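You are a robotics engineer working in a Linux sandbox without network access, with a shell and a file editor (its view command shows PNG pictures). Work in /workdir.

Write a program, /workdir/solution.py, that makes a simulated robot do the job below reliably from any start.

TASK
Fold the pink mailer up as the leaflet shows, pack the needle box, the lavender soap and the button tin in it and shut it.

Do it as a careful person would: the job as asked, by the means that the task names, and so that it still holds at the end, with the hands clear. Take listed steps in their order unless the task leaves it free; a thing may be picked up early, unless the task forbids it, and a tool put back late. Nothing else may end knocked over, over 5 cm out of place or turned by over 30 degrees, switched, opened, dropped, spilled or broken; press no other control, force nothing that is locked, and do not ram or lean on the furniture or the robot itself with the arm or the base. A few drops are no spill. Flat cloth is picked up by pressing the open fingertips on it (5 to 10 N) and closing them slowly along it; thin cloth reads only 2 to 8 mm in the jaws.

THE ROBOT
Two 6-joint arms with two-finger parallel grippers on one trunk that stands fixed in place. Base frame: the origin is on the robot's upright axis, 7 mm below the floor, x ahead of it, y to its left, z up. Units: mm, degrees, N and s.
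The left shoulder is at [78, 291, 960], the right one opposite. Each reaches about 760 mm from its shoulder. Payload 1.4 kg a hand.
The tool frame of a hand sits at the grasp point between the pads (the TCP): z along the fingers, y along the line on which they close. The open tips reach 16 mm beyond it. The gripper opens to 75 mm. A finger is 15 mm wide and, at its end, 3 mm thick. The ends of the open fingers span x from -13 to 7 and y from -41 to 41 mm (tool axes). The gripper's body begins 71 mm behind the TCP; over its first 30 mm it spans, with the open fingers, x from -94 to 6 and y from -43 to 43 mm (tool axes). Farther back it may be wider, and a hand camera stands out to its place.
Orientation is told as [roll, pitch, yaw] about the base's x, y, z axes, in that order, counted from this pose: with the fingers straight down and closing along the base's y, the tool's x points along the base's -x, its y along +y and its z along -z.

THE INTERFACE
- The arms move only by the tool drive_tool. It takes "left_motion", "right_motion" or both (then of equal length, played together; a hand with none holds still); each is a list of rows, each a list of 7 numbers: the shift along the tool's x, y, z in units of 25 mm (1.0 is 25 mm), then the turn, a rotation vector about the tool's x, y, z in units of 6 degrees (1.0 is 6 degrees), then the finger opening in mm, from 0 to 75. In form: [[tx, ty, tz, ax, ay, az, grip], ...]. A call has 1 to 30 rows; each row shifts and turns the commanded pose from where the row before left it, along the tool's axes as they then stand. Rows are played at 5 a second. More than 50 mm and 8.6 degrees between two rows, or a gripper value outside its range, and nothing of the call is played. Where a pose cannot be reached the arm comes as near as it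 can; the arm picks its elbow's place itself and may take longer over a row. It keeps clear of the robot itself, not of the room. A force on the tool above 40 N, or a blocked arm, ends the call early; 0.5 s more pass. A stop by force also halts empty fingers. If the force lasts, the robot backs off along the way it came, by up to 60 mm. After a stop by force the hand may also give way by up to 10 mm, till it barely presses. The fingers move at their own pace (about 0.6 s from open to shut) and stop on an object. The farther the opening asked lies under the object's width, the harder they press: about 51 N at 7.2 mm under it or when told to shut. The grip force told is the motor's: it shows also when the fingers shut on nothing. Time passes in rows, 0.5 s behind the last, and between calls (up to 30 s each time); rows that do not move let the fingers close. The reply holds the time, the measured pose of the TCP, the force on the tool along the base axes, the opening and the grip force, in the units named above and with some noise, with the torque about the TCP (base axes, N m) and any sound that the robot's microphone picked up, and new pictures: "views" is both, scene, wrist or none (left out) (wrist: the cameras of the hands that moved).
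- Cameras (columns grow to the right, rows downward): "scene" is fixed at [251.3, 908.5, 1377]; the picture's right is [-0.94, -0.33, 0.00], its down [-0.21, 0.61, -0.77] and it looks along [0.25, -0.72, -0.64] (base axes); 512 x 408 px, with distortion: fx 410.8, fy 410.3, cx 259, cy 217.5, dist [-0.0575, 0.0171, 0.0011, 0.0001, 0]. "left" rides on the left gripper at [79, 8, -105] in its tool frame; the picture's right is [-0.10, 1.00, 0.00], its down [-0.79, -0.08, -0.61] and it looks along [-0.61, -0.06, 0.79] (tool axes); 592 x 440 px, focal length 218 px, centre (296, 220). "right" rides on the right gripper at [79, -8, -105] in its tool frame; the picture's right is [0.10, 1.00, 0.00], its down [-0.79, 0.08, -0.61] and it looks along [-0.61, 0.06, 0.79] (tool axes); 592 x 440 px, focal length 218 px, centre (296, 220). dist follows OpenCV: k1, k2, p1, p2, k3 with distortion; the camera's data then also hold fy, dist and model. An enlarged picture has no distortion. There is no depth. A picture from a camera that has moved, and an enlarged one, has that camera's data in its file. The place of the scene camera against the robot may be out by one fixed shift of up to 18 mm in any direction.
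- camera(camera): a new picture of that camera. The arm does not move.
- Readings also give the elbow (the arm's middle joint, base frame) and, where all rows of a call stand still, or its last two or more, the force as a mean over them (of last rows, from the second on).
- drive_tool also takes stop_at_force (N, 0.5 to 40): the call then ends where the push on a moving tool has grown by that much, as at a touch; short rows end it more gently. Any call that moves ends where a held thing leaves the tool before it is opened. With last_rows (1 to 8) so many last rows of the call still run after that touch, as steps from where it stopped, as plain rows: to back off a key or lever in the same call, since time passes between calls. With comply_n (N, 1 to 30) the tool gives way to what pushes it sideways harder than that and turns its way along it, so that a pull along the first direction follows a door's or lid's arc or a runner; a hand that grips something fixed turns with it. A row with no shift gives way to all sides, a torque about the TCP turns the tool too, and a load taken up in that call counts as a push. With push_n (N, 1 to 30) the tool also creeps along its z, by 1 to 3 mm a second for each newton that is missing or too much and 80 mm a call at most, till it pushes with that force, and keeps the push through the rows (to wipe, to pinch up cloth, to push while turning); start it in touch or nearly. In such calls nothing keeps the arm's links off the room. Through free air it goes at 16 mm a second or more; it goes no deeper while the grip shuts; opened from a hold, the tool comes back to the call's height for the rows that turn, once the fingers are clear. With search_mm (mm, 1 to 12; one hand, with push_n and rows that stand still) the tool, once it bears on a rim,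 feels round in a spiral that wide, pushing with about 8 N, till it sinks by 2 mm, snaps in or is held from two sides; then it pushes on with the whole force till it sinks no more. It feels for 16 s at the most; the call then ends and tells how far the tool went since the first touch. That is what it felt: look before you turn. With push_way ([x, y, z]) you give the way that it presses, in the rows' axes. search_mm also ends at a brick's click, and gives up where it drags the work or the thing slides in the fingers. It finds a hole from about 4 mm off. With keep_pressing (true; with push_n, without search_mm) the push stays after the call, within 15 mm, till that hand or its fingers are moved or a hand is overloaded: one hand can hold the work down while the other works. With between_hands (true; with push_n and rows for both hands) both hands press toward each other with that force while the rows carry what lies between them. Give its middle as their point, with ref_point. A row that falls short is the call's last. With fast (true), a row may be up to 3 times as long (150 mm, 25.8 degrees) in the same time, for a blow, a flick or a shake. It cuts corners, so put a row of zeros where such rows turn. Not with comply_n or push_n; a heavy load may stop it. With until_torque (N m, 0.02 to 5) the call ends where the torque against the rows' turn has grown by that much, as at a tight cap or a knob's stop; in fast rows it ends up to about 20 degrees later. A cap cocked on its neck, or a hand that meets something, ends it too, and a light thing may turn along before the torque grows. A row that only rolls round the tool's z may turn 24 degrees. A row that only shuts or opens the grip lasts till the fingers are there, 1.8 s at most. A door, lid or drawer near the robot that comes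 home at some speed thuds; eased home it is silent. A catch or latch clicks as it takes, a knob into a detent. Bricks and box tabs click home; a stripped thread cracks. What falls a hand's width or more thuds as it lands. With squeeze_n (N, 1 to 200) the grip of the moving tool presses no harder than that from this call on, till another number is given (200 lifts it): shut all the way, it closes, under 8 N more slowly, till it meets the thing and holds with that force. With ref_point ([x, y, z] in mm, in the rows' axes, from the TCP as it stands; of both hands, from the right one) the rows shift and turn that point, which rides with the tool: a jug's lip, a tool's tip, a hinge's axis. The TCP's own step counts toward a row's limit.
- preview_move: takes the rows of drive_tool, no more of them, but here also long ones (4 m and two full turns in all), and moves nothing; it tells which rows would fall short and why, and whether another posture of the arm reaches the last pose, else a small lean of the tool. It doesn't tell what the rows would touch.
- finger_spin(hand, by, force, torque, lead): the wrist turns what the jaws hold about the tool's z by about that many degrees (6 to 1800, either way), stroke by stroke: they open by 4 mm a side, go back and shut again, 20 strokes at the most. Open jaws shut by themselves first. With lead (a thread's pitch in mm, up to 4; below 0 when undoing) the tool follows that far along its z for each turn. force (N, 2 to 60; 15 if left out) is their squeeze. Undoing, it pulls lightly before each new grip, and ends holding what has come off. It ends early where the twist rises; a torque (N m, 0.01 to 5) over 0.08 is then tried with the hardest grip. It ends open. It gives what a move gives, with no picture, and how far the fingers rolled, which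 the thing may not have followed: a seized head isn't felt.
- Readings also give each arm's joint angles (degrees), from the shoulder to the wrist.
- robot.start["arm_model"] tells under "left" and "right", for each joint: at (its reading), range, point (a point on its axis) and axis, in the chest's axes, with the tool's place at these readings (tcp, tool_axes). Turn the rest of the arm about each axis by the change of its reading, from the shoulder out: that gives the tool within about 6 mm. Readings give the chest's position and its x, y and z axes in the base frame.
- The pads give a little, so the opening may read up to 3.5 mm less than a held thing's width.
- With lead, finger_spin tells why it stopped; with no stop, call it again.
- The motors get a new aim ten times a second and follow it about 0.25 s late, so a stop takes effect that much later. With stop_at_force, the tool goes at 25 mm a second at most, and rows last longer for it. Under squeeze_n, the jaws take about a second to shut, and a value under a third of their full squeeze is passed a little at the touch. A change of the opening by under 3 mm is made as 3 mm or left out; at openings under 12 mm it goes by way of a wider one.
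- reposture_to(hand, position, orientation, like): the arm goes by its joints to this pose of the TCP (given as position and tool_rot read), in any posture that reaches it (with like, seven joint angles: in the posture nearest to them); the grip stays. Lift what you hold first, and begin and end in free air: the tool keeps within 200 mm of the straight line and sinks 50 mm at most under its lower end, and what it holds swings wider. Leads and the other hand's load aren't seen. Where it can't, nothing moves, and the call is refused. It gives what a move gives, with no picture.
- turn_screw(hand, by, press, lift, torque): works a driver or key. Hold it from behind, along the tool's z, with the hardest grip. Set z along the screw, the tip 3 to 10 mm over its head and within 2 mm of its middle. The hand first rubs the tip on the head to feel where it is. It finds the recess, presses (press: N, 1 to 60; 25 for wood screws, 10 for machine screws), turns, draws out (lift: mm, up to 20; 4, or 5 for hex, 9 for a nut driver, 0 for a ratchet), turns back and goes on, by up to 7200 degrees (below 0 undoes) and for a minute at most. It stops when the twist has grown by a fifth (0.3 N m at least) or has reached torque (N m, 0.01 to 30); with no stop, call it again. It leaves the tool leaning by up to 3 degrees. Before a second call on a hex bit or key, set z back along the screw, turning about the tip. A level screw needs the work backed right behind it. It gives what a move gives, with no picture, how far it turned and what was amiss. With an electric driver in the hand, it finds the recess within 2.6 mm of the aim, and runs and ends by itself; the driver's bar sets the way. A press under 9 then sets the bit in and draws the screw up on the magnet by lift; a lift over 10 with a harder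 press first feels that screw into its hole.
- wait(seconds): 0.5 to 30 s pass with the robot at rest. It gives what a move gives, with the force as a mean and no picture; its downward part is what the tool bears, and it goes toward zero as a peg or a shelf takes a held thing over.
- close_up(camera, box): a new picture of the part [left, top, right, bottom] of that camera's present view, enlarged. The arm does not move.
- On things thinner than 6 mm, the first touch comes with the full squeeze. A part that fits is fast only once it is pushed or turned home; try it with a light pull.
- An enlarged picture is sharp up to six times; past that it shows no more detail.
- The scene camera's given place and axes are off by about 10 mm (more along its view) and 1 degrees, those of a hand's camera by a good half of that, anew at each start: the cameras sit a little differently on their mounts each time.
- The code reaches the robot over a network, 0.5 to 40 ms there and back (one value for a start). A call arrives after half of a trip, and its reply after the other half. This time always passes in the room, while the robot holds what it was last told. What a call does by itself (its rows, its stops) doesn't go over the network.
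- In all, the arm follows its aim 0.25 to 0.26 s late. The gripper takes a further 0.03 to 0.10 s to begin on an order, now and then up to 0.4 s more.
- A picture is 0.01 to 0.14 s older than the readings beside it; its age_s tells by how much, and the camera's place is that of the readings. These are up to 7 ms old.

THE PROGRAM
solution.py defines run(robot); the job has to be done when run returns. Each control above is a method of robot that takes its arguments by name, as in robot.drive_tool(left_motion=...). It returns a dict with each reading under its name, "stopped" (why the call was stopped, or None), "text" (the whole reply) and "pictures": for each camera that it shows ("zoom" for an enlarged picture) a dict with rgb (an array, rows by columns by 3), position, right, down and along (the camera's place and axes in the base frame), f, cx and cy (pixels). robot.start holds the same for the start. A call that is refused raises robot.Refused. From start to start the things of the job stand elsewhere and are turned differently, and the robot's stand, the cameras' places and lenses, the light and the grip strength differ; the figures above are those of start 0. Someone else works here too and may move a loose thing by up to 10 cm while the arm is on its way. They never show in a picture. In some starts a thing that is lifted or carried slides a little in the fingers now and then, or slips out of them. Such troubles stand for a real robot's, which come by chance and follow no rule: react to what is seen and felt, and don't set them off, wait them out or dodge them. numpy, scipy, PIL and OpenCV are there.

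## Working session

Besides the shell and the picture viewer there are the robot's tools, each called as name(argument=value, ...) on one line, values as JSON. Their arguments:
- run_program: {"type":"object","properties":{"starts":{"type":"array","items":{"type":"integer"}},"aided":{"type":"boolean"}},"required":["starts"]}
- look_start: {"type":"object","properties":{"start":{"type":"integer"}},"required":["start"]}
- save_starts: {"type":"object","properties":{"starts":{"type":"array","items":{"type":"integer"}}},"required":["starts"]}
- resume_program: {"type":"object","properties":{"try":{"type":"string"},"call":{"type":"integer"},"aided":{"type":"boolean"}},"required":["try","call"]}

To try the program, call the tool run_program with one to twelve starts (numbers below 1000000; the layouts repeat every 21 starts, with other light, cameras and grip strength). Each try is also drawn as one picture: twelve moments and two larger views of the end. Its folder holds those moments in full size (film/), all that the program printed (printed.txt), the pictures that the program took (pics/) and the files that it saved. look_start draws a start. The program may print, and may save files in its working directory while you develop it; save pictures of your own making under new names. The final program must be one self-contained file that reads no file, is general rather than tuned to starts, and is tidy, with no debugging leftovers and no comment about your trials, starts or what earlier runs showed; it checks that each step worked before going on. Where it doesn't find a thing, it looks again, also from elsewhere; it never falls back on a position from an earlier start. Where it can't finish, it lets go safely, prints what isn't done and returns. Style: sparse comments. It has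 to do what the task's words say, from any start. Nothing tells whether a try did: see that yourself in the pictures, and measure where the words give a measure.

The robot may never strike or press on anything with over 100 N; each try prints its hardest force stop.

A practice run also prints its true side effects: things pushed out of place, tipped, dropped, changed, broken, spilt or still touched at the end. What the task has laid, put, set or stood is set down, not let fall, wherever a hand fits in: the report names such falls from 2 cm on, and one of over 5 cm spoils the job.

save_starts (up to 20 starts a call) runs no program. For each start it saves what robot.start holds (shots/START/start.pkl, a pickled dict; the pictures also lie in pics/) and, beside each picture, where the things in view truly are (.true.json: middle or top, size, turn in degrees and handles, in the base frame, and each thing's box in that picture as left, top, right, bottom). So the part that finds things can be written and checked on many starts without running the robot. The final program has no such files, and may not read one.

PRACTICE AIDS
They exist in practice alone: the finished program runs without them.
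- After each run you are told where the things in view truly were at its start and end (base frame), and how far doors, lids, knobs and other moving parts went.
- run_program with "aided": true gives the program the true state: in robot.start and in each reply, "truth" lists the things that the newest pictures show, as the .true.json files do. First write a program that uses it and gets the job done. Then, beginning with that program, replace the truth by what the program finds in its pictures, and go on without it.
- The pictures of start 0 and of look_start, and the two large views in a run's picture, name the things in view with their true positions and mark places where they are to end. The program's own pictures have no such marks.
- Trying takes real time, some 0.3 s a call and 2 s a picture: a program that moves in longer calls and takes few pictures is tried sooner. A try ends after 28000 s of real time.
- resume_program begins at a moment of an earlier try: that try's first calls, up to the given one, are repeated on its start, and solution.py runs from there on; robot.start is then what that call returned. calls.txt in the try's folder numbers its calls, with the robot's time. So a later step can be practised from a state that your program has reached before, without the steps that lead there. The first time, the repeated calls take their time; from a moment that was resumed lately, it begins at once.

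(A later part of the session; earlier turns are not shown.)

```bash
cd /workdir && cut -c1-130 runs/103_start11/log.txt | tail -n +6
```

```text
460 .down r 87.7,29.2,18.8 e -7,3,6 F 3,-2,13 w19.1 | 396,145 -78  | f ? b 91.2 oti 90.4 41.7 127.9
462 .open r 89.3,29.4,17.3 e -6,3,5 F 1,-2,20 w16.8 | 396,145 -78  | f ? b 91.2 oti 90.1 51.8 120.1
465 .ease l -98.5,18.3,40.9 e -4,-4,-6 F -3,-4,1 w2.3 | 397,145 -79  | f ? b 86.1 oti 89.5 73.0 100.2
467 .light r 90.8,31.1,20.9 e -4,5,-0 F -4,6,-2 w16.8 | 396,144 -79  | f ? b 85.8 oti 89.7 62.1 110.4
469 .shut r 93.3,30.0,20.6 e -2,4,-1 F -3,4,0 w9.0 | 396,144 -79  | f ? b 85.8 oti 90.3 61.7 118.0
471 .palm r 97.4,23.6,8.0 e 2,-2,-4 F -1,-2,27 w9.4 | 396,144 -79  | f ? b 85.8 oti 89.8 74.6 105.6
   ## 31 heard: click, click
== 480 [397, 143, 736] y-79 front=88 lid=-40 fe-=82 be-=81 fe+=90 be+=90 o+=90 t+=91 i+=89
DONE
```

```bash
cd /workdir
for s in 9 10 1; do ./lg.sh 094 $s | grep -A8 "raise_side 1" | cut -c1-800 | head -8; echo; done
```

```text
>> raise_side 1 plan 2 r == 338 fe+=82 o+=46 t+=3 i+=29
>> roll_side 1 plan 13 r 345 .hook r 62,33,87 e -21,8,32 F 4,-10,18 w69.8 [400, 36] y-78 front=92 back=69 fe-=85 fe+=90 be+=88 o+=88 t+=13 i+=69|348 .back l -103,33,46 e -8,15,2 F -1,5,9 w2.3 [405, 40] y-80 back=71 fe-=82 be-=91 fe+=87 be+=80 o+=67 i+=96|350 .down r 89,53,78 e 4,28,39 F 3,-5,18 w69.2 [412, 38] y-76 be-=88 o+=65|TROUBLE an inner wall does not go down|## STOP 351 stopped in row 1 (right hand): the held thing l the tool|== 360 [405, 49] y-76 be-=81 fe+=82 o+=46 t+=4 i+=58
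>> roll_side 1 plan 13 r 366 .hook r 79,22,56 e -4,-3,1 F 3,-3,2 w40.4 [400, 52] y-79 back=68 fe-=88 fe+=90 be+=90 o+=90 t+=13 i+=114|369 .back l -97,26,47 e -2,8,4 F 1,1,14 w2.5 [400, 48] y-73 back=74 fe-=82 be-=88 t+=11 i+=124|371 .down r 85,23,45 e -0,-2,6 F -1,-3,9 w32.9 t+=16 i+=126|373 .down r 86,25,39 e 2,-0,11 F 0,-4,11 w33.4 t+=20 i+=124|375 .down r 81,25,25 e -14,-0,13 F 2,-5,17 w34.8 t+=34 i+=118|379 .g13 r 84,23,14 e -11,-3,2 F 2,-4,26 w28.6 [400, 48] y-73 t1 back=75 be-=87 t+=46 i+=114|383 .front l -94,-24,43 e 1,-5,-1 F 0,-3,14 w2.3 [401, 49] y-74 fe-=93 be-=81 t+=44 i+=112|387 .g16 r 85,23,14 e -10,-3,2 F -1,-3,26 w25.1 front=91 back=77 t+=49 i+=115|391 .back l -98,23,44 e -3,5,0 F 0,2,13 w2.5 back=79 fe-=82 be-=89 t+=52|395 .g13 r 91,23,13 e -4,-2,1 F 1,-2,25 w12.9 [401, 49
>> open_side 1 plan 13 r TROUBLE row 18 (row 18: the arm would meet the other arm; short by 12.0 mm and 4.0 degrees)|== 422 fe-=73 ~ be+=74(81)
>> open_side 1 plan 4 r TROUBLE row 15 (row 15: the arm would meet the other arm; short by 3.0 mm and 1.0 degrees)|== 432 [405, 49] y-75 ~ be+=75(81)
>> open_side 1 plan 4 r TROUBLE row 15 (row 15: the arm would meet the other arm; short by 3.0 mm and 1.0 degrees)|== 442 fe+=83 ~ be+=76(81)
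>> open_side 1 B None -2 29|plan 4 r TROUBLE row 15 (row 15: the arm would meet the other arm; short by 3.0 mm and 1.0 degrees)|== 452 [406, 50] y-75 fe-=71 ~ be+=74(81)|Stopped: open_side keeps failing Not done: folding the mailer up, packing the needle box, packing the lavender soap, packing the button tin, shutting the mailer|DONE|

>> raise_side 1 plan 2 r == 464 front=78 fe+=81 o+=42 i+=38
>> roll_side 1 plan 11 r 471 .hook r 77,29,60 e -5,4,5 F 4,-1,3 w40.3 [444, 84] y-108 front=91 back=68 fe-=88 fe+=90 be+=90 o+=90 t+=12 i+=110|TROUBLE the l hand does not reach [509 169 830]|== 479 [439, 88] y-110 front=85 fe-=82 fe+=82 be+=80 o+=49 t+=1 i+=69
>> roll_side 1 plan 11 r 483 .hook r 78,23,54 e -4,-2,-1 F 3,-0,2 w41.4 [439, 92] y-111 front=91 fe-=89 fe+=90 be+=89 o+=88 t+=5 i+=123|TROUBLE the l hand does not reach [506 175 827]|== 491 [434, 94] y-113 front=84 fe-=82 fe+=82 be+=80 o+=50 t+=2 i+=73
>> roll_side 1 B None 5 29|plan 11 r 495 .hook r 77,22,58 e -5,-3,2 F 5,-3,5 w46.4 [433, 99] y-115 front=92 back=67 fe-=88 fe+=89 be+=88 o+=87 i+=121|## STOP 496 stopped in row 8 (right hand): the held thing l the tool|TROUBLE the l hand does not reach [504 177 827]|== 506 [430, 104] y-116 front=84 fe-=82 fe+=82 be+=80 o+=50 i+=75
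>> roll_side 1 B None 6 29|plan 12 r 512 .hook r 78,23,52 e -4,-2,-3 F 2,0,1 w42.6 [430, 109] y-118 front=91 fe-=88 fe+=90 be+=89 o+=89 t+=7 i+=124|TROUBLE the l hand does not reach [504 183 826]|== 520 [425, 110] y-120 front=85 fe-=82 fe+=82 be+=80 o+=50 t+=1 i+=75|Stopped: roll_side keeps failing Not done: folding the mailer up, packing the needle box, packing the lavender soap, packing the button tin, shutting the mailer|DONE|

>> raise_side 1 plan 2 r == 431 fe+=82 o+=42 t+=5 i+=35
>> roll_side 1 plan 13 r 438 .hook r 79,29,60 e -3,4,4 F 2,-6,4 w41.3 [427, 58] y-77 front=91 back=69 fe-=89 fe+=90 be+=91 o+=90 t+=17 i+=103|441 .back l -100,11,40 e -5,-7,-4 F 1,4,12 w2.6 [427, 57] y-76 back=91 fe-=82 be-=91 be+=89 o+=85 t+=12 i+=117|443 .down r 84,28,50 e -1,3,11 F -1,-2,13 w38.6 t+=5 i+=126|445 .down r 85,28,45 e 0,3,17 F -0,-6,13 w39.0 o+=87|TROUBLE an inner wall does not go down|## STOP 446 stopped in row 3 (right hand): the held thing l the tool|== 455 [399, 55, 789] y-76 t43 front=88 fe-=74 be-=77 fe+=85 be+=79 o+=50 i+=80 q0.14 ~ xy[20 3] yaw7.5 front=79(88) fe-=2(74) be-=82(77) w-=-17(1) o-=17(0) fe+=20(85) be+=1(79) i+=23(50)|WRONG
>> fold_back B None 54 29|plan 60 None TROUBLE the hands do not reach|== 461 q0.36 ~ xy[-10 -4] front=99(88) o-=5(0) fe+=26(85) be+=91(79) o+=68(50) i+=25(80)|WRONG
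>> fold_back B None 54 29|plan 60 None TROUBLE the hands do not reach|== 468 q0.08 ~ xy[-14 -3] fe-=24(74) o-=5(0) fe+=90(85) be+=90(79) o+=90(50) i+=90(-4)|WRONG
>> roll_side 1 plan 13 r 474 .hook r 77,28,60 e -5,3,5 F 2,-4,3 w44.8 [405, 65] y-66 front=86 fe-=102 fe+=89 be+=95 o+=88 i+=113|## STOP 475 stopped in row 4 (right hand): the held thing l the tool|## STOP 478 stopped in row 10 (left hand): the held thing l the tool|480 .back l -116,-7,22 e -21,-25,-22 F -1,2,0 [407, 58] y-66 front=80 fe-=70 be-=81 be+=89 t+=10 i+=121|482 .down r 90,25,43 e 5,0,3 F -0,-1,6 w33.1 [407, 57] y-66 o+=90 t+=16 i+=128|484 .down r 91,27,36 e 6,2,8 F 0,-3,10 w33.4 t+=20|486 .down r 87,27,25 e -8,1,12 F 3,-5,18 w33.9 t+=30 i+=124|490 .g13 r 91,25,14 e -4,-1,2 F 5,-4,26 w26.2 [408, 57] y-67 fe-=60 t+=40 i+=123|495 .front l -94,-10,40 e 1,8,-4 F -1,-1,9 w2.6 [410, 63] y-69 front=89 back=64 fe-=96 t+=43 i+=114|499 .g16 r 87,28,14 e -8,2,2 F 2,-6,24 w26.6 [411, 64] y-6
>> open_side 1 plan 19 r == 540 [280, -11] y-71 fe+=82 o+=41 t+=-0 i+=47
>> roll_side 1 B [425 50 -90] 12 1|S None 60 None|TROUBLE the hands do not reach|== 547 front=86
>> roll_side 1 B [425 50 -90] 12 1|S None 60 None|TROUBLE the hands do not reach|== 554 |Stopped: roll_side keeps failing Not done: folding the mailer up, packing the needle box, packing the lavender soap, packing the button tin, shutting the mailer|DONE|
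```

```bash
cd /workdir && grep -n "^34[0-9]\|^ 34[0-9]" runs/094_start9/calls.txt | cut -c1-150; ls runs/094_start9/pics | grep png | awk -F_ '$1>385 && $1<420' | tr '\n' ' '
```

```text
340:340 929.5 s drive_tool
341:341 933.6 s drive_tool
342:342 934.5 s drive_tool
343:343 935.2 s drive_tool
344:344 940.0 s drive_tool
345:345 940.0 s camera
346:346 942.4 s drive_tool
347:347 949.1 s drive_tool
348:348 949.1 s camera
349:349 950.2 s drive_tool
387_left.png 388_right.png 389_zoom.png 396_right.png 400_left.png 402_right.png 410_left.png 411_right.png 412_zoom.png 418_right.png 
```

```bash
cd /workdir && python3 mont.py v/a.png 2 1 runs/094_start9/pics/{396_right,402_right}.png
```

```text
(no output)
```

View /workdir/v/a.png

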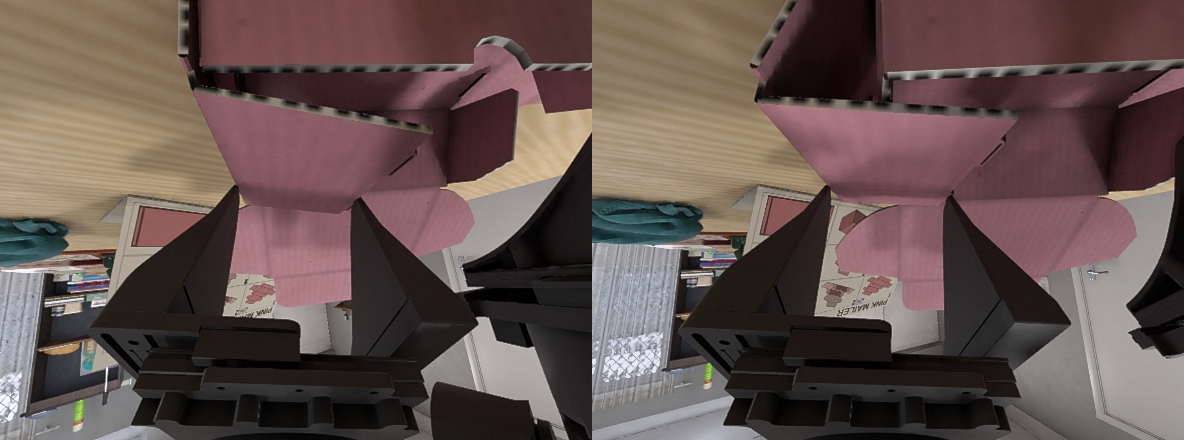

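```bash
cd /workdir && python3 - <<'EOT'
import sys; sys.path.insert(0,'exp')
from ed import *
between('src/70_job.py','    def raise_side(self','    def open_side','''    def raise_side(self, side):
        def recipe(mailer):
            now = vec(*[mailer[crease] for crease in side_panels(side)[:3]])
            folds = [*np.linspace(now, np.maximum(now, (72, 8, 58)), 5), (77, 10, 76), (78, 10, 92)]
            shapes, inner = [mailer.folded(side_folds(side, values)) for values in folds], ('inner', side)
            return ([shoving(shapes[:4], (inner, (side * 251, -8), (side, 0)), 1.2, reach=34)
                     + poking(shapes[3:], inner, (side * 230, -8), 2)[2:]], far_pins(mailer, side))

        self.shove(*self.prepare(recipe, SQUARE, 14), 4)
        self.look(side_folds(side, (46, 4, 50)))

''')
between('src/70_job.py','    def roll_side(self','    def find(self','''    def roll_side(self, side):
        def recipe(mailer):
            points = [straddling(mailer.folded(side_folds(side, values)), side, *more) for values, *more in (
                ((62, 10, 66), 18, 12, 43, 28, 1), ((76, 10, 72), 21, 2, 44, 32, 2), ((88, 10, 80), 21, 0, 45, 36, 3),
                ((89, 12, 96), 21, 0, 45, 38, 1), ((90, 12, 116), 24, 0, 46, 38, 4), ((90, 14, 130), 36, 0, 50, 38, 4),
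                ((90, 20, 130), 50, 0, 56, 38, 3))]
            first = dict(points[0], at=points[0]['at'] + mailer.way(75 * side, 0, -8), shape=mailer, push=0 * Z, touch=[])
            holds = far_pins(mailer, side) if second else [dict(clasp(mailer, 'front', -side), then=clasp(mailer, 'back', -side))]
            return [[first, *points, palming(mailer.folded(side_folds(side, (90, 60, 120))), side, 26)]], holds

        second = self.mailer.rolled(-side)
        arm, path = self.prepare(recipe, vec(410, 40, -88), 26)
        sprung, self.mailer = self.mailer.folded(side_folds(side, (52, 36, 74))), path[4]['shape']
        try:
            self.go_down(arm, *path[1:5])
            self.press_home(arm, path[5:], None if second else -side)
        finally:
            self.mailer = sprung
            self.rig.move(arm, dict(grip=min(arm.width + 10, 75), rows=5), dict(push=0 * Z, rows=3),
                          dict(at=vec(*arm.aim[0][:2], self.table.height + 100), spot=0 * Z, step=15))
        self.look(path[-1]['shape'].latched())

    def go_down(self, arm, *path, squeeze=7):
        self.rig.move(arm, *path, squeeze_n=squeeze)
        self.note(arm, '.down')  # DEBUG
        if arm.tip[2] > arm.aim[0][2] + 16:
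            raise Trouble('an inner wall does not go down')

    def ease(self, wall):
        """Turn the clasped wall back from its stop: there it would stand under the side's top."""
        v, (tip, _), (_, axes) = 1 if wall == 'back' else -1, self.holder.aim, self.holder.pose
        crease, back = self.mailer.at(0, v * HALF_DEPTH, 0), turn(self.mailer.way(-v * 5, 0))
        self.rig.move(self.holder, dict(push=-4 * Z, rows=2), dict(at=crease + back @ (tip - crease), axes=back @ axes, rows=3))
        self.note(self.holder, '.ease')  # DEBUG

    def press_home(self, arm, path, open_side):
        """Take a side's inner wall down and press its tabs into their slots; an open side's ears set the walls upright.

        The tabs slide to their slots only with the ridge unloaded, and sink in only while the fingers barely squeeze.
        """
        clicks, (*descent, palm) = self.rig.clicks, path
        if open_side:
            self.ease('front')
        for wall, squeeze in ('back', 6), ('front', 5), ('back', 9), ('front', 14), ('back', 30):
            if open_side:
                self.mailer = self.mailer.folded({'front': 87, 'back': self.mailer['back'] if descent else 83})
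                self.change_hold(clasp(self.mailer, wall, open_side))
                self.note(self.holder, '.' + wall)  # DEBUG
            while descent:
                self.go_down(arm, descent.pop(0))
            self.go_down(arm, dict(palm, push=-11 * Z), squeeze=25)
            self.rig.move(arm, dict(push=-20 * Z, spot=PALM_EDGE, rows=4), dict(grip=17, rows=5))
            if open_side:
                self.ease(wall)
            self.rig.move(arm, dict(at=arm.tip + 7 * Z, push=-2 * Z, rows=4), dict(grip=0, rows=9), squeeze_n=squeeze)
            self.note(arm, '.shut')  # DEBUG
            self.rig.move(arm, palm, dict(rows=4), dict(grip=17, rows=6))
            self.note(arm, '.palm')  # DEBUG
            if self.rig.clicks >= clicks + 2:
                return
            self.rig.move(arm, dict(push=-11 * Z, rows=3))

''')
between('src/55_strokes.py','def clasps(','def wall_grips','''def clasp(shape, wall, side, force=14):
    """A hold that takes an ear and turns it down onto the floor, which also stands its wall upright."""
    ear, v = (wall + ' ear', side), 1 if wall == 'back' else -1
    stood, edge, rest = shape.folded({wall: 93, ear: 90}), (ear, (side * 131, v * 102), (0, v)), 93 - shape[wall]
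    fingers = shape.way(0, sin(8 + v * rest / 2), -cos(8 + v * rest / 2))
    return dict(leading([stood], edge, steady=0)[1], at=rim(stood, edge)[0], first=rim(shape, edge)[0], grip=24, push=-force * Z,
                askew=shape.way(-v * rest, 0), roll=360, wish=lambda tools: (angle_to(tools[..., 2], fingers) / 20) ** 2)


''')
sub('src/60_work.py','''        self.opening, near = point.get('grip', 0), point.get('first', point['at'] + 18 * Z)
        axes = turn(point.get('askew', 0 * Z)) @ point['axes']
        above = solve(arm.side, near - 1.5 * self.opening * axes[:, 2], axes)[0]
        pinch = [dict(at=near, step=12),''','''        self.opening, above = point.get('grip', 0), solve(arm.side, *entry(point, point['axes']))[0]
        pinch = [dict(at=point['first'], step=12),''')
sub('src/60_work.py','''            cost, path = self.planner.stroke(arm, [{'later': shapes, **hold}], others, min(limit, best[0]) - rank)''',
'''            points = [{'later': shapes, 'first': each['at'] + 18 * Z, **each} for each in (hold, hold.get('then')) if each]
            cost, path = self.planner.stroke(arm, points, others, min(limit, best[0]) - rank)''')
sub('src/60_work.py','''    def change_hold(self, holds):
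        arm = self.holder
        hold = self.best_hold(arm, holds, (), self.planner.body(self.rig.other(arm)), 90)[1]
        if not hold:
            raise Trouble('the hands do not reach')
        self.let_go()
        self.take_hold(arm, hold[0])''','''    def change_hold(self, hold):
        arm = self.holder
        path = self.best_hold(arm, [hold], (), self.planner.body(self.rig.other(arm)), 90)[1]
        if not path:
            raise Trouble('the hands do not reach')
        self.let_go()
        self.take_hold(arm, path[0])''')
sub('src/60_work.py','''        """Ease both hands off whatever they touch."""
        self.holder = None
        for arm in self.rig.arms:''','''        """Ease both hands off whatever they touch, the holding one last."""
        holder, self.holder = self.holder, None
        for arm in sorted(self.rig.arms, key=lambda each: each is holder):''')
sub('src/45_plan.py','''class Planner:''','''def entry(hold, axes):
    """The pose from which a hand begins a hold that ends in some attitude."""
    axes = turn(hold.get('askew', 0 * Z)) @ axes
    return hold['first'] - 1.5 * hold.get('grip', 0) * axes[..., 2], axes


class Planner:''')
sub('src/45_plan.py','''            q, slack = arm.joints_for(at, axes)
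''','''            q, slack = arm.joints_for(at, axes)
            if 'first' in point:
                slack = np.minimum(slack, arm.slack(*entry(point, axes)))
''')
EOT
cat exp/sim.py; cat exp/walk.py; cat exp/feas.py | head -60
```

```text
# kinematic walk through the job from a saved state (no physics)
exec(open('/workdir/exp/tv.py').read().split("if __name__")[0])
DRY=True
class Fake:
    class Refused(Exception): pass
    def __init__(s):
        s.start=pickle.load(open('/workdir/shots/19/start.pkl','rb'));s.r=dict(s.start);s.t=0;s.P={}
    def drive_tool(s,**k):
        for h in s.P:
            for row in k.get(h+'_motion',[]):
                p,R=s.P[h];s.P[h]=[p+R@np.array(row[:3])*25,R@turn(np.array(row[3:6])*6)];s.r[h+'_width']=row[6]
            s.r[h+'_position']=s.P[h][0];s.r[h+'_tool_rot']=Rotation.from_matrix(s.P[h][1]@DOWN).as_euler('xyz',degrees=True)
        s.t+=.5+.2*len(k.get('left_motion') or k.get('right_motion'));s.r['t']=s.t
        return dict(s.r)
Rig.view=lambda *a,**k:None
locate=outline_of=lambda *a:True
Job.carry=lambda H,arm,thing,p:(setattr(arm,'load',50),H.approach(arm,dict(p,grip=0)),setattr(arm,'load',0))
follow=lambda v,s,w:(s[0],1)
Hands.see=lambda *a:1
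def adopt(rig):
    for a in rig.arms: rig.robot.robot.P[a.side]=[a.command[0]-a.command[1]@TIP,a.command[1]]
def fake_job(path):
    H=resume(Fake(),path);adopt(H.rig);return H
STEPS=[('start_lid',),('start_front',),('fold_front',),('raise_back',),('fold_back',),*[('fold_ear',w,s) for s in(1,-1) for w in('front','back')],('start_side',1),('start_side',-1),
  *[(n,s) for s in(1,-1) for n in('raise_side','roll_side')],('pack',0),('pack',1),('pack',2),('fold_tuck',),*[(n,s) for s in(1,-1) for n in('start_wing','fold_wing')],('raise_lid',),('tuck_in',),('press_lid',)]
def why(H,strokes,holds=()):
    for i,pts in enumerate(strokes):
        for arm in H.rig.arms: print('  ',i,arm.side,[round(min(H.planner.stroke(arm,pts[:k+1])[0],99)) for k in range(len(pts))],[round(min(H.planner.stroke(arm,[p])[0],99)) for p in pts])
    for arm in H.rig.arms: print('   holds',arm.side,[round(min(H.planner.stroke(arm,[p])[0],99)) for p in holds])
_prep=Hands.prepare
def _prepare(H,recipe,*a):
    H.recipe=recipe;return _prep(H,recipe,*a)
Hands.prepare=_prepare
def options(H,pts,arm,every=1):
    for p in pts:
        ax=p['options'][::every];at=p['at'](ax) if callable(p['at']) else np.tile(p['at'],(len(ax),1));q,sl=arm.joints_for(at,ax);g=p.get('grip',0)
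        lack=H.planner.crowding(arm,q,g,[p['shape']],[],p.get('touch',()));w=p['wish'](ax)
        print(''.join(' ' if c>25 else 'x' if s<3.5 else '#' if l>9 else str(int(max(l,0))) for s,l,c in zip(sl,lack,w)))
Arm.tip=property(lambda a:a.aim[0])
exec(open('/workdir/exp/lays.py').read())
import io
def one(n):
    o=io.StringIO();t0=time.time();notes=[]
    with contextlib.redirect_stdout(o):
        H=layout(n);H.table.tall=4*ndimage.distance_transform_edt(~ndimage.binary_opening(H.table.tall<=0,iterations=10));shifts=0
        H.arrange(lid_prying,crosswise(H.mailer),EASY-6)
        for _ in range(40):
            task=next(H.to_do(),None)
            if not task: break
            name=task[0].__name__+''.join(str(getattr(x,'name',x))[0] for x in task[1:]);k=len(o.getvalue());print('>>',name)
            try:
                task[0](*task[1:]);c=int(re.findall(r'plan (-?\d+)',o.getvalue()[k:])[-1])
                if c>=EASY+8*(name=='tuck_in'): notes.append(f'{name}={c}')
            except Trouble as e:
                notes.append(f'{name}:{e}'.replace('the hands do not reach','NO').upper());old=H.table,H.mailer.pose
                if task[0].__name__=='pack': task[1].packed=True;continue
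                G=job_at((400,20,-85));G.mailer.state[5:]=H.mailer.state[5:];adopt(G.rig)
                try: getattr(G,task[0].__name__)(*task[1:])
                except Trouble: break
                H.mailer.state[5:]=G.mailer.state[5:]
    open(f'/tmp/walk{n}.txt','w').write(o.getvalue())
    print(n,f"{H.rig.robot.robot.t:.0f}s cpu {time.time()-t0:.0f} shifts {o.getvalue().count('shift')}",*notes,flush=True)
with multiprocessing.get_context('fork').Pool(2) as P: P.map(one,[int(a) for a in sys.argv[1:]] or range(20),1)
exec(open('/workdir/exp/sim.py').read())
class Done(Exception): pass
def bare_table(z):
    t=Table.__new__(Table);t.height=z-1.4;t.things=[];t.low=t.tall=np.full((250,400),500.);t.offset=150;t.inward=X;return t
def job_at(pose,folds={},z=742):
    return Job(Rig(Spy(Fake())),Mailer([pose[0],pose[1],z,pose[2],0]+[0]*len(CREASES)).folded(folds),bare_table(z))
def recipe_of(H,step,*a):
    def p(r,*_): raise Done(r)
    H.prepare=p
    try: getattr(H,step)(*a)
    except Done as d: del H.prepare;return d.args[0]
_G={}
def _one(p):
    H=_G['H'];pl=H.plan(*_G['r'](H.mailer.moved(*p)));return '.' if not pl.path else ('0123456789' if pl.arm.side=='left' else 'abcdefghij')[int(pl.cost//10)]
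def fmap(step,folds,*a,xs=(340,380,420),ys=(0,80,160,240,320),ws=range(-15,-151,-15),r=None):
    H=_G['H']=job_at((400,0,-90),folds);_G['r']=r or recipe_of(H,step,*a);print(step,a,'yaw',list(ws),'x',xs)
    with multiprocessing.get_context('fork').Pool(2) as P:
        for y in ys: print(f'{y:4}','|'.join(''.join(P.map(_one,[(x,y,w) for w in ws],1)) for x in xs),flush=True)
WALLS={'front':80,'back':74,'lid':-37}
TRAY={'front':89,'back':89,'lid':-38,**{(k,s):90 for s in(-1,1) for k in('front ear','back ear','outer','top','inner')}}
def worst(H,arm,p):
    b=balls(arm.side,p['q'],p.get('grip',0));out=[]
    for n in NAMES:
        g=p['shape'].distance(b,[k for k in NAMES if k!=n]);l=BALL_ROOM+BALL_RADIUS-g
        if n in p.get('touch',()): l=np.where(BULKY,l-8,-9)
        if l.max()>1: i=l.argmax();out.append(f'{short(n)}:{l.max():.0f}@{HAND[i,:3] if i<len(HAND) else i}')
    l=BALL_ROOM+BALL_RADIUS-(b[:,2]-H.table.height+2)
    return out+[f'table:{l.max():.0f}']*int(l.max()>1)+[f'plate:{jostling(b,[]):.0f}']*int(jostling(b,[])>1)
def explain(H,pts,arm):
    c,path=H.planner.stroke(arm,pts,limit=200);print(arm.side,round(min(c,999)))
    g=0
    for p in path or []: g=p.setdefault('grip',g);m=p['shape'];print('  ',m.local(p['at']).round(),'z',p['axes'][:,2]@m.axes,'x',p['axes'][:,0]@m.axes,p['q'].round(),*worst(H,arm,p))
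```

```bash
cd /workdir && wc -l src/* && cat build.sh && ./build.sh exp/full.py && cat exp/walk.py
```

```text
   145 src/10_base.py
   172 src/20_arm.py
   221 src/30_model.py
   326 src/40_vision.py
   113 src/42_table.py
   219 src/45_plan.py
    80 src/50_survey.py
   225 src/55_strokes.py
   273 src/60_work.py
   401 src/70_job.py
  2175 total
#!/bin/bash
cd /workdir; cat src/*.py exp/dbg.py > /tmp/l.py
if [ -z "$1" ]; then cat src/*.py | grep -v '# DEBUG$' > solution.py; else cat /tmp/l.py "$@" > solution.py; fi
python3 exp/chk.py
exec(open('/workdir/exp/lays.py').read())
import io
def one(n):
    o=io.StringIO();t0=time.time();notes=[]
    with contextlib.redirect_stdout(o):
        H=layout(n);H.table.tall=4*ndimage.distance_transform_edt(~ndimage.binary_opening(H.table.tall<=0,iterations=10));shifts=0
        H.arrange(lid_prying,crosswise(H.mailer),EASY-6)
        for _ in range(40):
            task=next(H.to_do(),None)
            if not task: break
            name=task[0].__name__+''.join(str(getattr(x,'name',x))[0] for x in task[1:]);k=len(o.getvalue());print('>>',name)
            try:
                task[0](*task[1:]);c=int(re.findall(r'plan (-?\d+)',o.getvalue()[k:])[-1])
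                if c>=EASY+8*(name=='tuck_in'): notes.append(f'{name}={c}')
            except Trouble as e:
                notes.append(f'{name}:{e}'.replace('the hands do not reach','NO').upper());old=H.table,H.mailer.pose
                if task[0].__name__=='pack': task[1].packed=True;continue
                G=job_at((400,20,-85));G.mailer.state[5:]=H.mailer.state[5:];adopt(G.rig)
                try: getattr(G,task[0].__name__)(*task[1:])
                except Trouble: break
                H.mailer.state[5:]=G.mailer.state[5:]
    open(f'/tmp/walk{n}.txt','w').write(o.getvalue())
    print(n,f"{H.rig.robot.robot.t:.0f}s cpu {time.time()-t0:.0f} shifts {o.getvalue().count('shift')}",*notes,flush=True)
with multiprocessing.get_context('fork').Pool(2) as P: P.map(one,[int(a) for a in sys.argv[1:]] or range(20),1)
```

```bash
cd /workdir && cat src/45_plan.py
```

```text
# ---------------------------------------------------------------- keeping clear

def hand_balls():
    """Balls that fill the shut hand: place from the fingertips, radius, finger (-1, 0, 1) and room wanted."""
    balls = []
    for finger in (-1, 1):
        for back, radius, across in ((3, 1.5, [0]), (6, 1.7, [-1]), (9, 2, [-2]), (13, 2.4, [-11, -4, 3]),
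                                     (18, 2.8, [-18, -7, 3]), (25, 3.5, [-26, -12, 2]), (34, 5, [-34, -17, 1]),
                                     (45, 7, [-42, -22, -1]), (58, 10, [-58, -32, -4]), (73, 12, [-79, -42, -5])):
            balls += [(x, finger * radius, -back, radius, finger, min(back * 0.2 - 0.5, 10)) for x in across]
    balls += [(x, y, -92, 14, 0, 10) for x in (-80, -55, -30, -5) for y in (-29, 0, 29)]
    balls += [(-42, 0, -back, 32, 0, 12) for back in (125, 155)]
    balls += [(x, 0, -128, 10, 0, 10) for x in (10, 30, 50)] + [(84, 0, -131, 23, 0, 10)]
    return np.array(balls, float)


def all_attitudes():
    leans = [turn(heading(around) * tilt) for tilt in range(0, 101, 10)
             for around in np.linspace(0, 360, max(4 * round(6.4 * sin(tilt) + 0.45), 1), endpoint=False)]
    return (np.array(leans)[:, None] @ DOWN @ spin(Z, np.arange(0, 360, 15))).reshape(-1, 3, 3)


def pinching(normal, play=(0,)):
    """Attitudes that close along a way, give or take some degrees of tilt."""
    first = np.roll(attitude(normal, Z + 0.001 * X), -1, 1)
    both = np.array([first, first @ spin(Z, 180)])
    return (both[:, None, None] @ spin(Y, np.arange(0, 360, 5))[:, None] @ spin(X, vec(*play))).reshape(-1, 3, 3)


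HAND, PALM_EDGE = hand_balls(), vec(8, 0, -87)
BALL_RADIUS = np.r_[HAND[:, 3], 34, 40, 54, 52, 50, 48, 47, 47, 42, 42, 42, 50]
BALL_ROOM = np.r_[HAND[:, 5], [14] * 12]
BALL_GROUPS = [24, 48, 62, 66, 68, 74]  # finger, finger, palm, camera, wrist, forearm, upper arm
BULKY, COARSE = BALL_RADIUS > 6, (BALL_RADIUS > 11) | (BALL_RADIUS < 1.6)
ATTITUDES = all_attitudes()
PLATE = vec(60, 0, 873), vec(125, 425, 22)


def balls(side, q, grip):
    tip, axes, joints = chain(side, q)
    hand = tip[..., None, :] + (HAND[:, :3] + np.outer(HAND[:, 4], Y) * grip / 2) @ np.swapaxes(axes, -1, -2)
    (shoulder, _), (elbow, across), (cuff, _), (wrist, motor) = joints[1:5]
    crook = elbow + 0.06 * (cuff - elbow) + 0.22 * np.cross(cuff - elbow, across)
    links = [wrist, wrist + 64 * motor, *np.linspace(crook, cuff, 6), *np.linspace(shoulder, elbow, 5)[1:]]
    return np.concatenate([hand, np.stack(links, -2)], -2)


def leaning(side, q, push):
    """The posture to command for a push: the robot keeps that one, too, clear of itself."""
    return q + np.degrees(torques(side, q, push) / STIFFNESS) * (1 + GEAR_LOSS)


def sweep(arm, path):
    """The arm's balls along a path, as it goes and as it is commanded."""
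    postures = []
    for point in (point for point in path if 'alone' not in point):
        for q in point['q'], leaning(arm.side, point['q'], point.get('push', 0 * Z)):
            if not postures or span(np.array(postures), q).min() > 4:
                postures.append(q)
    return list(balls(arm.side, np.array(postures), 20))


def jostling(points, others):
    """By how many mm an arm's balls are too near to the robot's plate or to the other arm's."""
    points, radius = points[..., COARSE, :], BALL_RADIUS[COARSE]
    gaps = box_distance(points, *PLATE) + 6
    for other in others:
        apart = distance.cdist(other[COARSE], points.reshape(-1, 3)) - radius[:, None]
        gaps = np.minimum(gaps, apart.min(0).reshape(gaps.shape))
    return (20 + radius - gaps).max(-1) * 1.5


def entry(hold, axes):
    """The pose from which a hand begins a hold that ends in some attitude."""
    axes = turn(hold.get('askew', 0 * Z)) @ axes
    return hold['first'] - 1.5 * hold.get('grip', 0) * axes[..., 2], axes


class Planner:
    """Finds postures and paths that keep the hands clear of the mailer, the table's things and each other."""

    def __init__(self, rig, table):
        self.rig, self.table = rig, table
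        self.chance = np.random.default_rng(0)

    def body(self, arm):
        return [balls(arm.side, solve(arm.side, *pose)[0], arm.grip) for pose in (arm.aim, arm.command)]

    def crowding(self, arm, q, grip, shapes, others, touch=(), least=0):
        """By how many mm each posture lacks the room it wants."""
        points = balls(arm.side, q, grip)
        gaps = np.minimum(points[..., 2] - self.table.height + 2, self.table.room(points))
        for shape in shapes:
            gaps = np.minimum(gaps, shape.distance(points, touch))
            if touch:
                gaps[..., BULKY] = np.minimum(gaps[..., BULKY], shape.distance(points[..., BULKY, :]) + 8)
        gaps[..., 0] -= arm.load
        return np.maximum((np.maximum(BALL_ROOM, least) + BALL_RADIUS - gaps).max(-1), jostling(points, others))

    def hindrance(self, arm, q, grip, point, others):
        """The cost of some postures at a stroke's point, from the room they lack and from how far they yield."""
        shapes = [] if 'hug' in point else [point['shape'], *point.get('later', ())]
        lack = self.crowding(arm, q + arm.offsets, grip, shapes, others, point.get('touch', ()), point.get('room', 0))
        cost = np.zeros(len(q))
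        fair = lack < 14
        if 'push' in point and fair.any():
            command = leaning(arm.side, q[fair], point['push'])
            lack[fair] = np.maximum(lack[fair], jostling(balls(arm.side, command, grip), others))
            over = np.maximum(np.maximum(JOINT_LOW - command, command - JOINT_HIGH) + 2, 0).sum(1)
            cost[fair] = (span(command, q[fair]) / 8) ** 2 + over ** 2
        return cost + np.maximum(lack, 0) ** 2 / 2

    def stroke(self, arm, points, others=(), limit=90):
        """Choose the hand's attitude at each point of a stroke; returns its cost and its waypoints.

        A point names at (a place, or a function of the attitudes) and the mailer's shape by then. It may
        name the attitudes allowed (options), a cost of them (wish) and the panels that the fingers may touch.
        """
        layers, grip = [], 0
        for point in points:
            grip = point.get('grip', grip)
            axes = point.get('options', point['shape'].axes @ ATTITUDES)
            cost = point.get('wish', lambda _: 0)(axes) + np.zeros(len(axes))
            axes, cost = axes[cost < 25], cost[cost < 25]
            at = point['at'](axes) if callable(point['at']) else np.tile(point['at'], (len(axes), 1))
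            q, slack = arm.joints_for(at, axes)
            if 'first' in point:
                slack = np.minimum(slack, arm.slack(*entry(point, axes)))
            cost += point.get('toll', 0) + 3 / np.maximum(slack - 2, 0.1) + (q[:, 4] / 75) ** 8 + ('wary' in point) * beyond(-slack, -9, 2.5)
            borne = (at[:, 2] > self.table.height + 5) | (self.table.inland(at) > 15)
            at, axes, q, cost = (values[borne & (slack > 3.5)] for values in (at, axes, q, cost))
            before = np.zeros(len(q), int)
            if layers:
                _, last_axes, last_q, last_cost, _ = layers[-1]
                last_axes = point.get('turned', np.eye(3)) @ last_axes
                change = 12 * point.get('steady', 1) * (3 - axes.reshape(-1, 9) @ last_axes.reshape(-1, 9).T)
                change += last_cost + 99 * (abs(q[:, 5:] - last_q[:, 5]) > point.get('roll', 70))
                before, cost = change.argmin(1), cost + change.min(1)
            order, enough = np.argsort(cost), limit
            for first in range(0, len(order), 100):
                batch = order[first:first + 100]
                if cost[batch[0]] < enough:
                    cost[batch] += self.hindrance(arm, q[batch], grip, point, () if 'alone' in point else others)
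                    enough = min(enough, cost[batch].min() + (0.01 if point is points[-1] else 20))
            if not (cost < enough).any():
                return np.inf, None
            layers.append([values[cost < enough] for values in (at, axes, q + arm.offsets, cost, before)])
        path, index = [], layers[-1][3].argmin()
        for point, (at, axes, q, _, before) in zip(points[::-1], layers[::-1]):
            path.insert(0, dict(point, at=at[index], axes=axes[index], q=q[index]))
            index = before[index]
        return layers[-1][3].min(), path

    def route(self, arm, goal, mailer, grip=None):
        """Waypoints through free air from the arm's aim to a posture."""
        ends, others = np.array([solve(arm.side, *arm.aim)[0], goal]), self.body(self.rig.other(arm))
        grip = arm.grip if grip is None else grip
        tight = self.crowding(arm, ends, grip, [mailer], others, least=10)

        def free(a, b):
            q = np.linspace(a, b, int(span(a, b).max() / 1.6) + 2)
            allowed = np.maximum((tight + 1 - span(q[..., None, :], ends) / 2).max(-1), -3) + leeway
            return (self.crowding(arm, q, grip, [mailer], others, least=10) <= allowed).all(0)

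        for leeway in 0, 7:
            stops, trail = [ends[0]], self.connect(arm.side, ends, free)
            if trail:
                break
        else:
            raise Trouble('a hand finds no free way')
        while trail:
            reached = max(i for i, stop in enumerate(trail) if i == 0 or free(stops[-1], stop))
            stops, trail = stops + [trail[reached]], trail[reached + 1:]
        postures = np.vstack([np.linspace(a, b, int(span(a, b) / 6.5) + 2)[1:] for a, b in zip(stops, stops[1:])])
        tips, tools, _ = chain(arm.side, postures)
        steps = np.clip(tips[:, 2] - self.table.height, 6, 22 if arm.load else 45)
        return ([dict(grip=grip, rows=4)] * int(abs(grip - arm.grip) > 10)
                + [dict(at=at, axes=axes, step=step, push=0 * Z, grip=grip) for at, axes, step in zip(tips, tools, steps)])

    def connect(self, side, ends, free):
        """Grow a tree of free moves from each end till they meet; returns the postures after the first."""
        trees = [[[end]] for end in ends]
        for growth in range(45):
            tips = [np.array([branch[-1] for branch in tree]) for tree in trees]
            gaps = span(tips[0][:, None], tips[1])
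            lengths = gaps + span(tips[0], ends[0])[:, None] + span(tips[1], ends[1])
            order = np.argsort(lengths if growth < 2 else gaps * self.chance.uniform(0.4, 1, gaps.shape), axis=None)
            for first in range(0, min(len(order), 60 if growth < 2 else 6), 6):
                near, far = np.unravel_index(order[first:first + 6], gaps.shape)
                for i in np.nonzero(free(tips[0][near], tips[1][far]))[0]:
                    return trees[0][near[i]][1:] + trees[1][far[i]][::-1]
            for tree, nodes in zip(trees, tips):
                parents, grown = self.sprouts(nodes, ends) if growth else sidesteps(side, nodes[0])
                tree += [tree[parents[i]] + [grown[i]] for i in np.nonzero(free(nodes[parents], grown))[0][:10]]
        return None

    def sprouts(self, nodes, ends):
        lures = ends.mean(0) + [0, -15, 0, 0, 0, 0] + self.chance.normal(0, [25, 20, 25, 35, 35, 45], (25, 6))
        lures = np.clip(lures, np.maximum(JOINT_LOW + 6, [-180, -180, 35, -180, -180, -180]), JOINT_HIGH - 6)
        parents = span(lures[:, None], nodes).argmin(1)
        share = self.chance.uniform(4, 22, 25) / span(lures, nodes[parents])
        return parents, nodes[parents] + (lures - nodes[parents]) * np.minimum(share, 1)[:, None]


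def sidesteps(side, q):
    """A posture, and those with the hand drawn back, raised or shifted from it without being turned."""
    tip, axes, _ = chain(side, q)
    shifts = [0 * Z, -50 * axes[:, 2], -100 * axes[:, 2], 45 * Z, 100 * Z,
              *[90 * heading(angle) + 20 * Z for angle in range(90, 271, 45)]]
    postures, slack = solve(side, tip + np.array(shifts), np.tile(axes, (len(shifts), 1, 1)))
    postures = postures[slack >= min(slack[0], 5)]
    return np.zeros(len(postures), int), postures


def span(a, b):
    """The length of a move between two postures, in weighted degrees."""
    return np.linalg.norm((a - b) * [1.3, 1.2, 1.1, 0.9, 0.9, 0.9], axis=-1)
```

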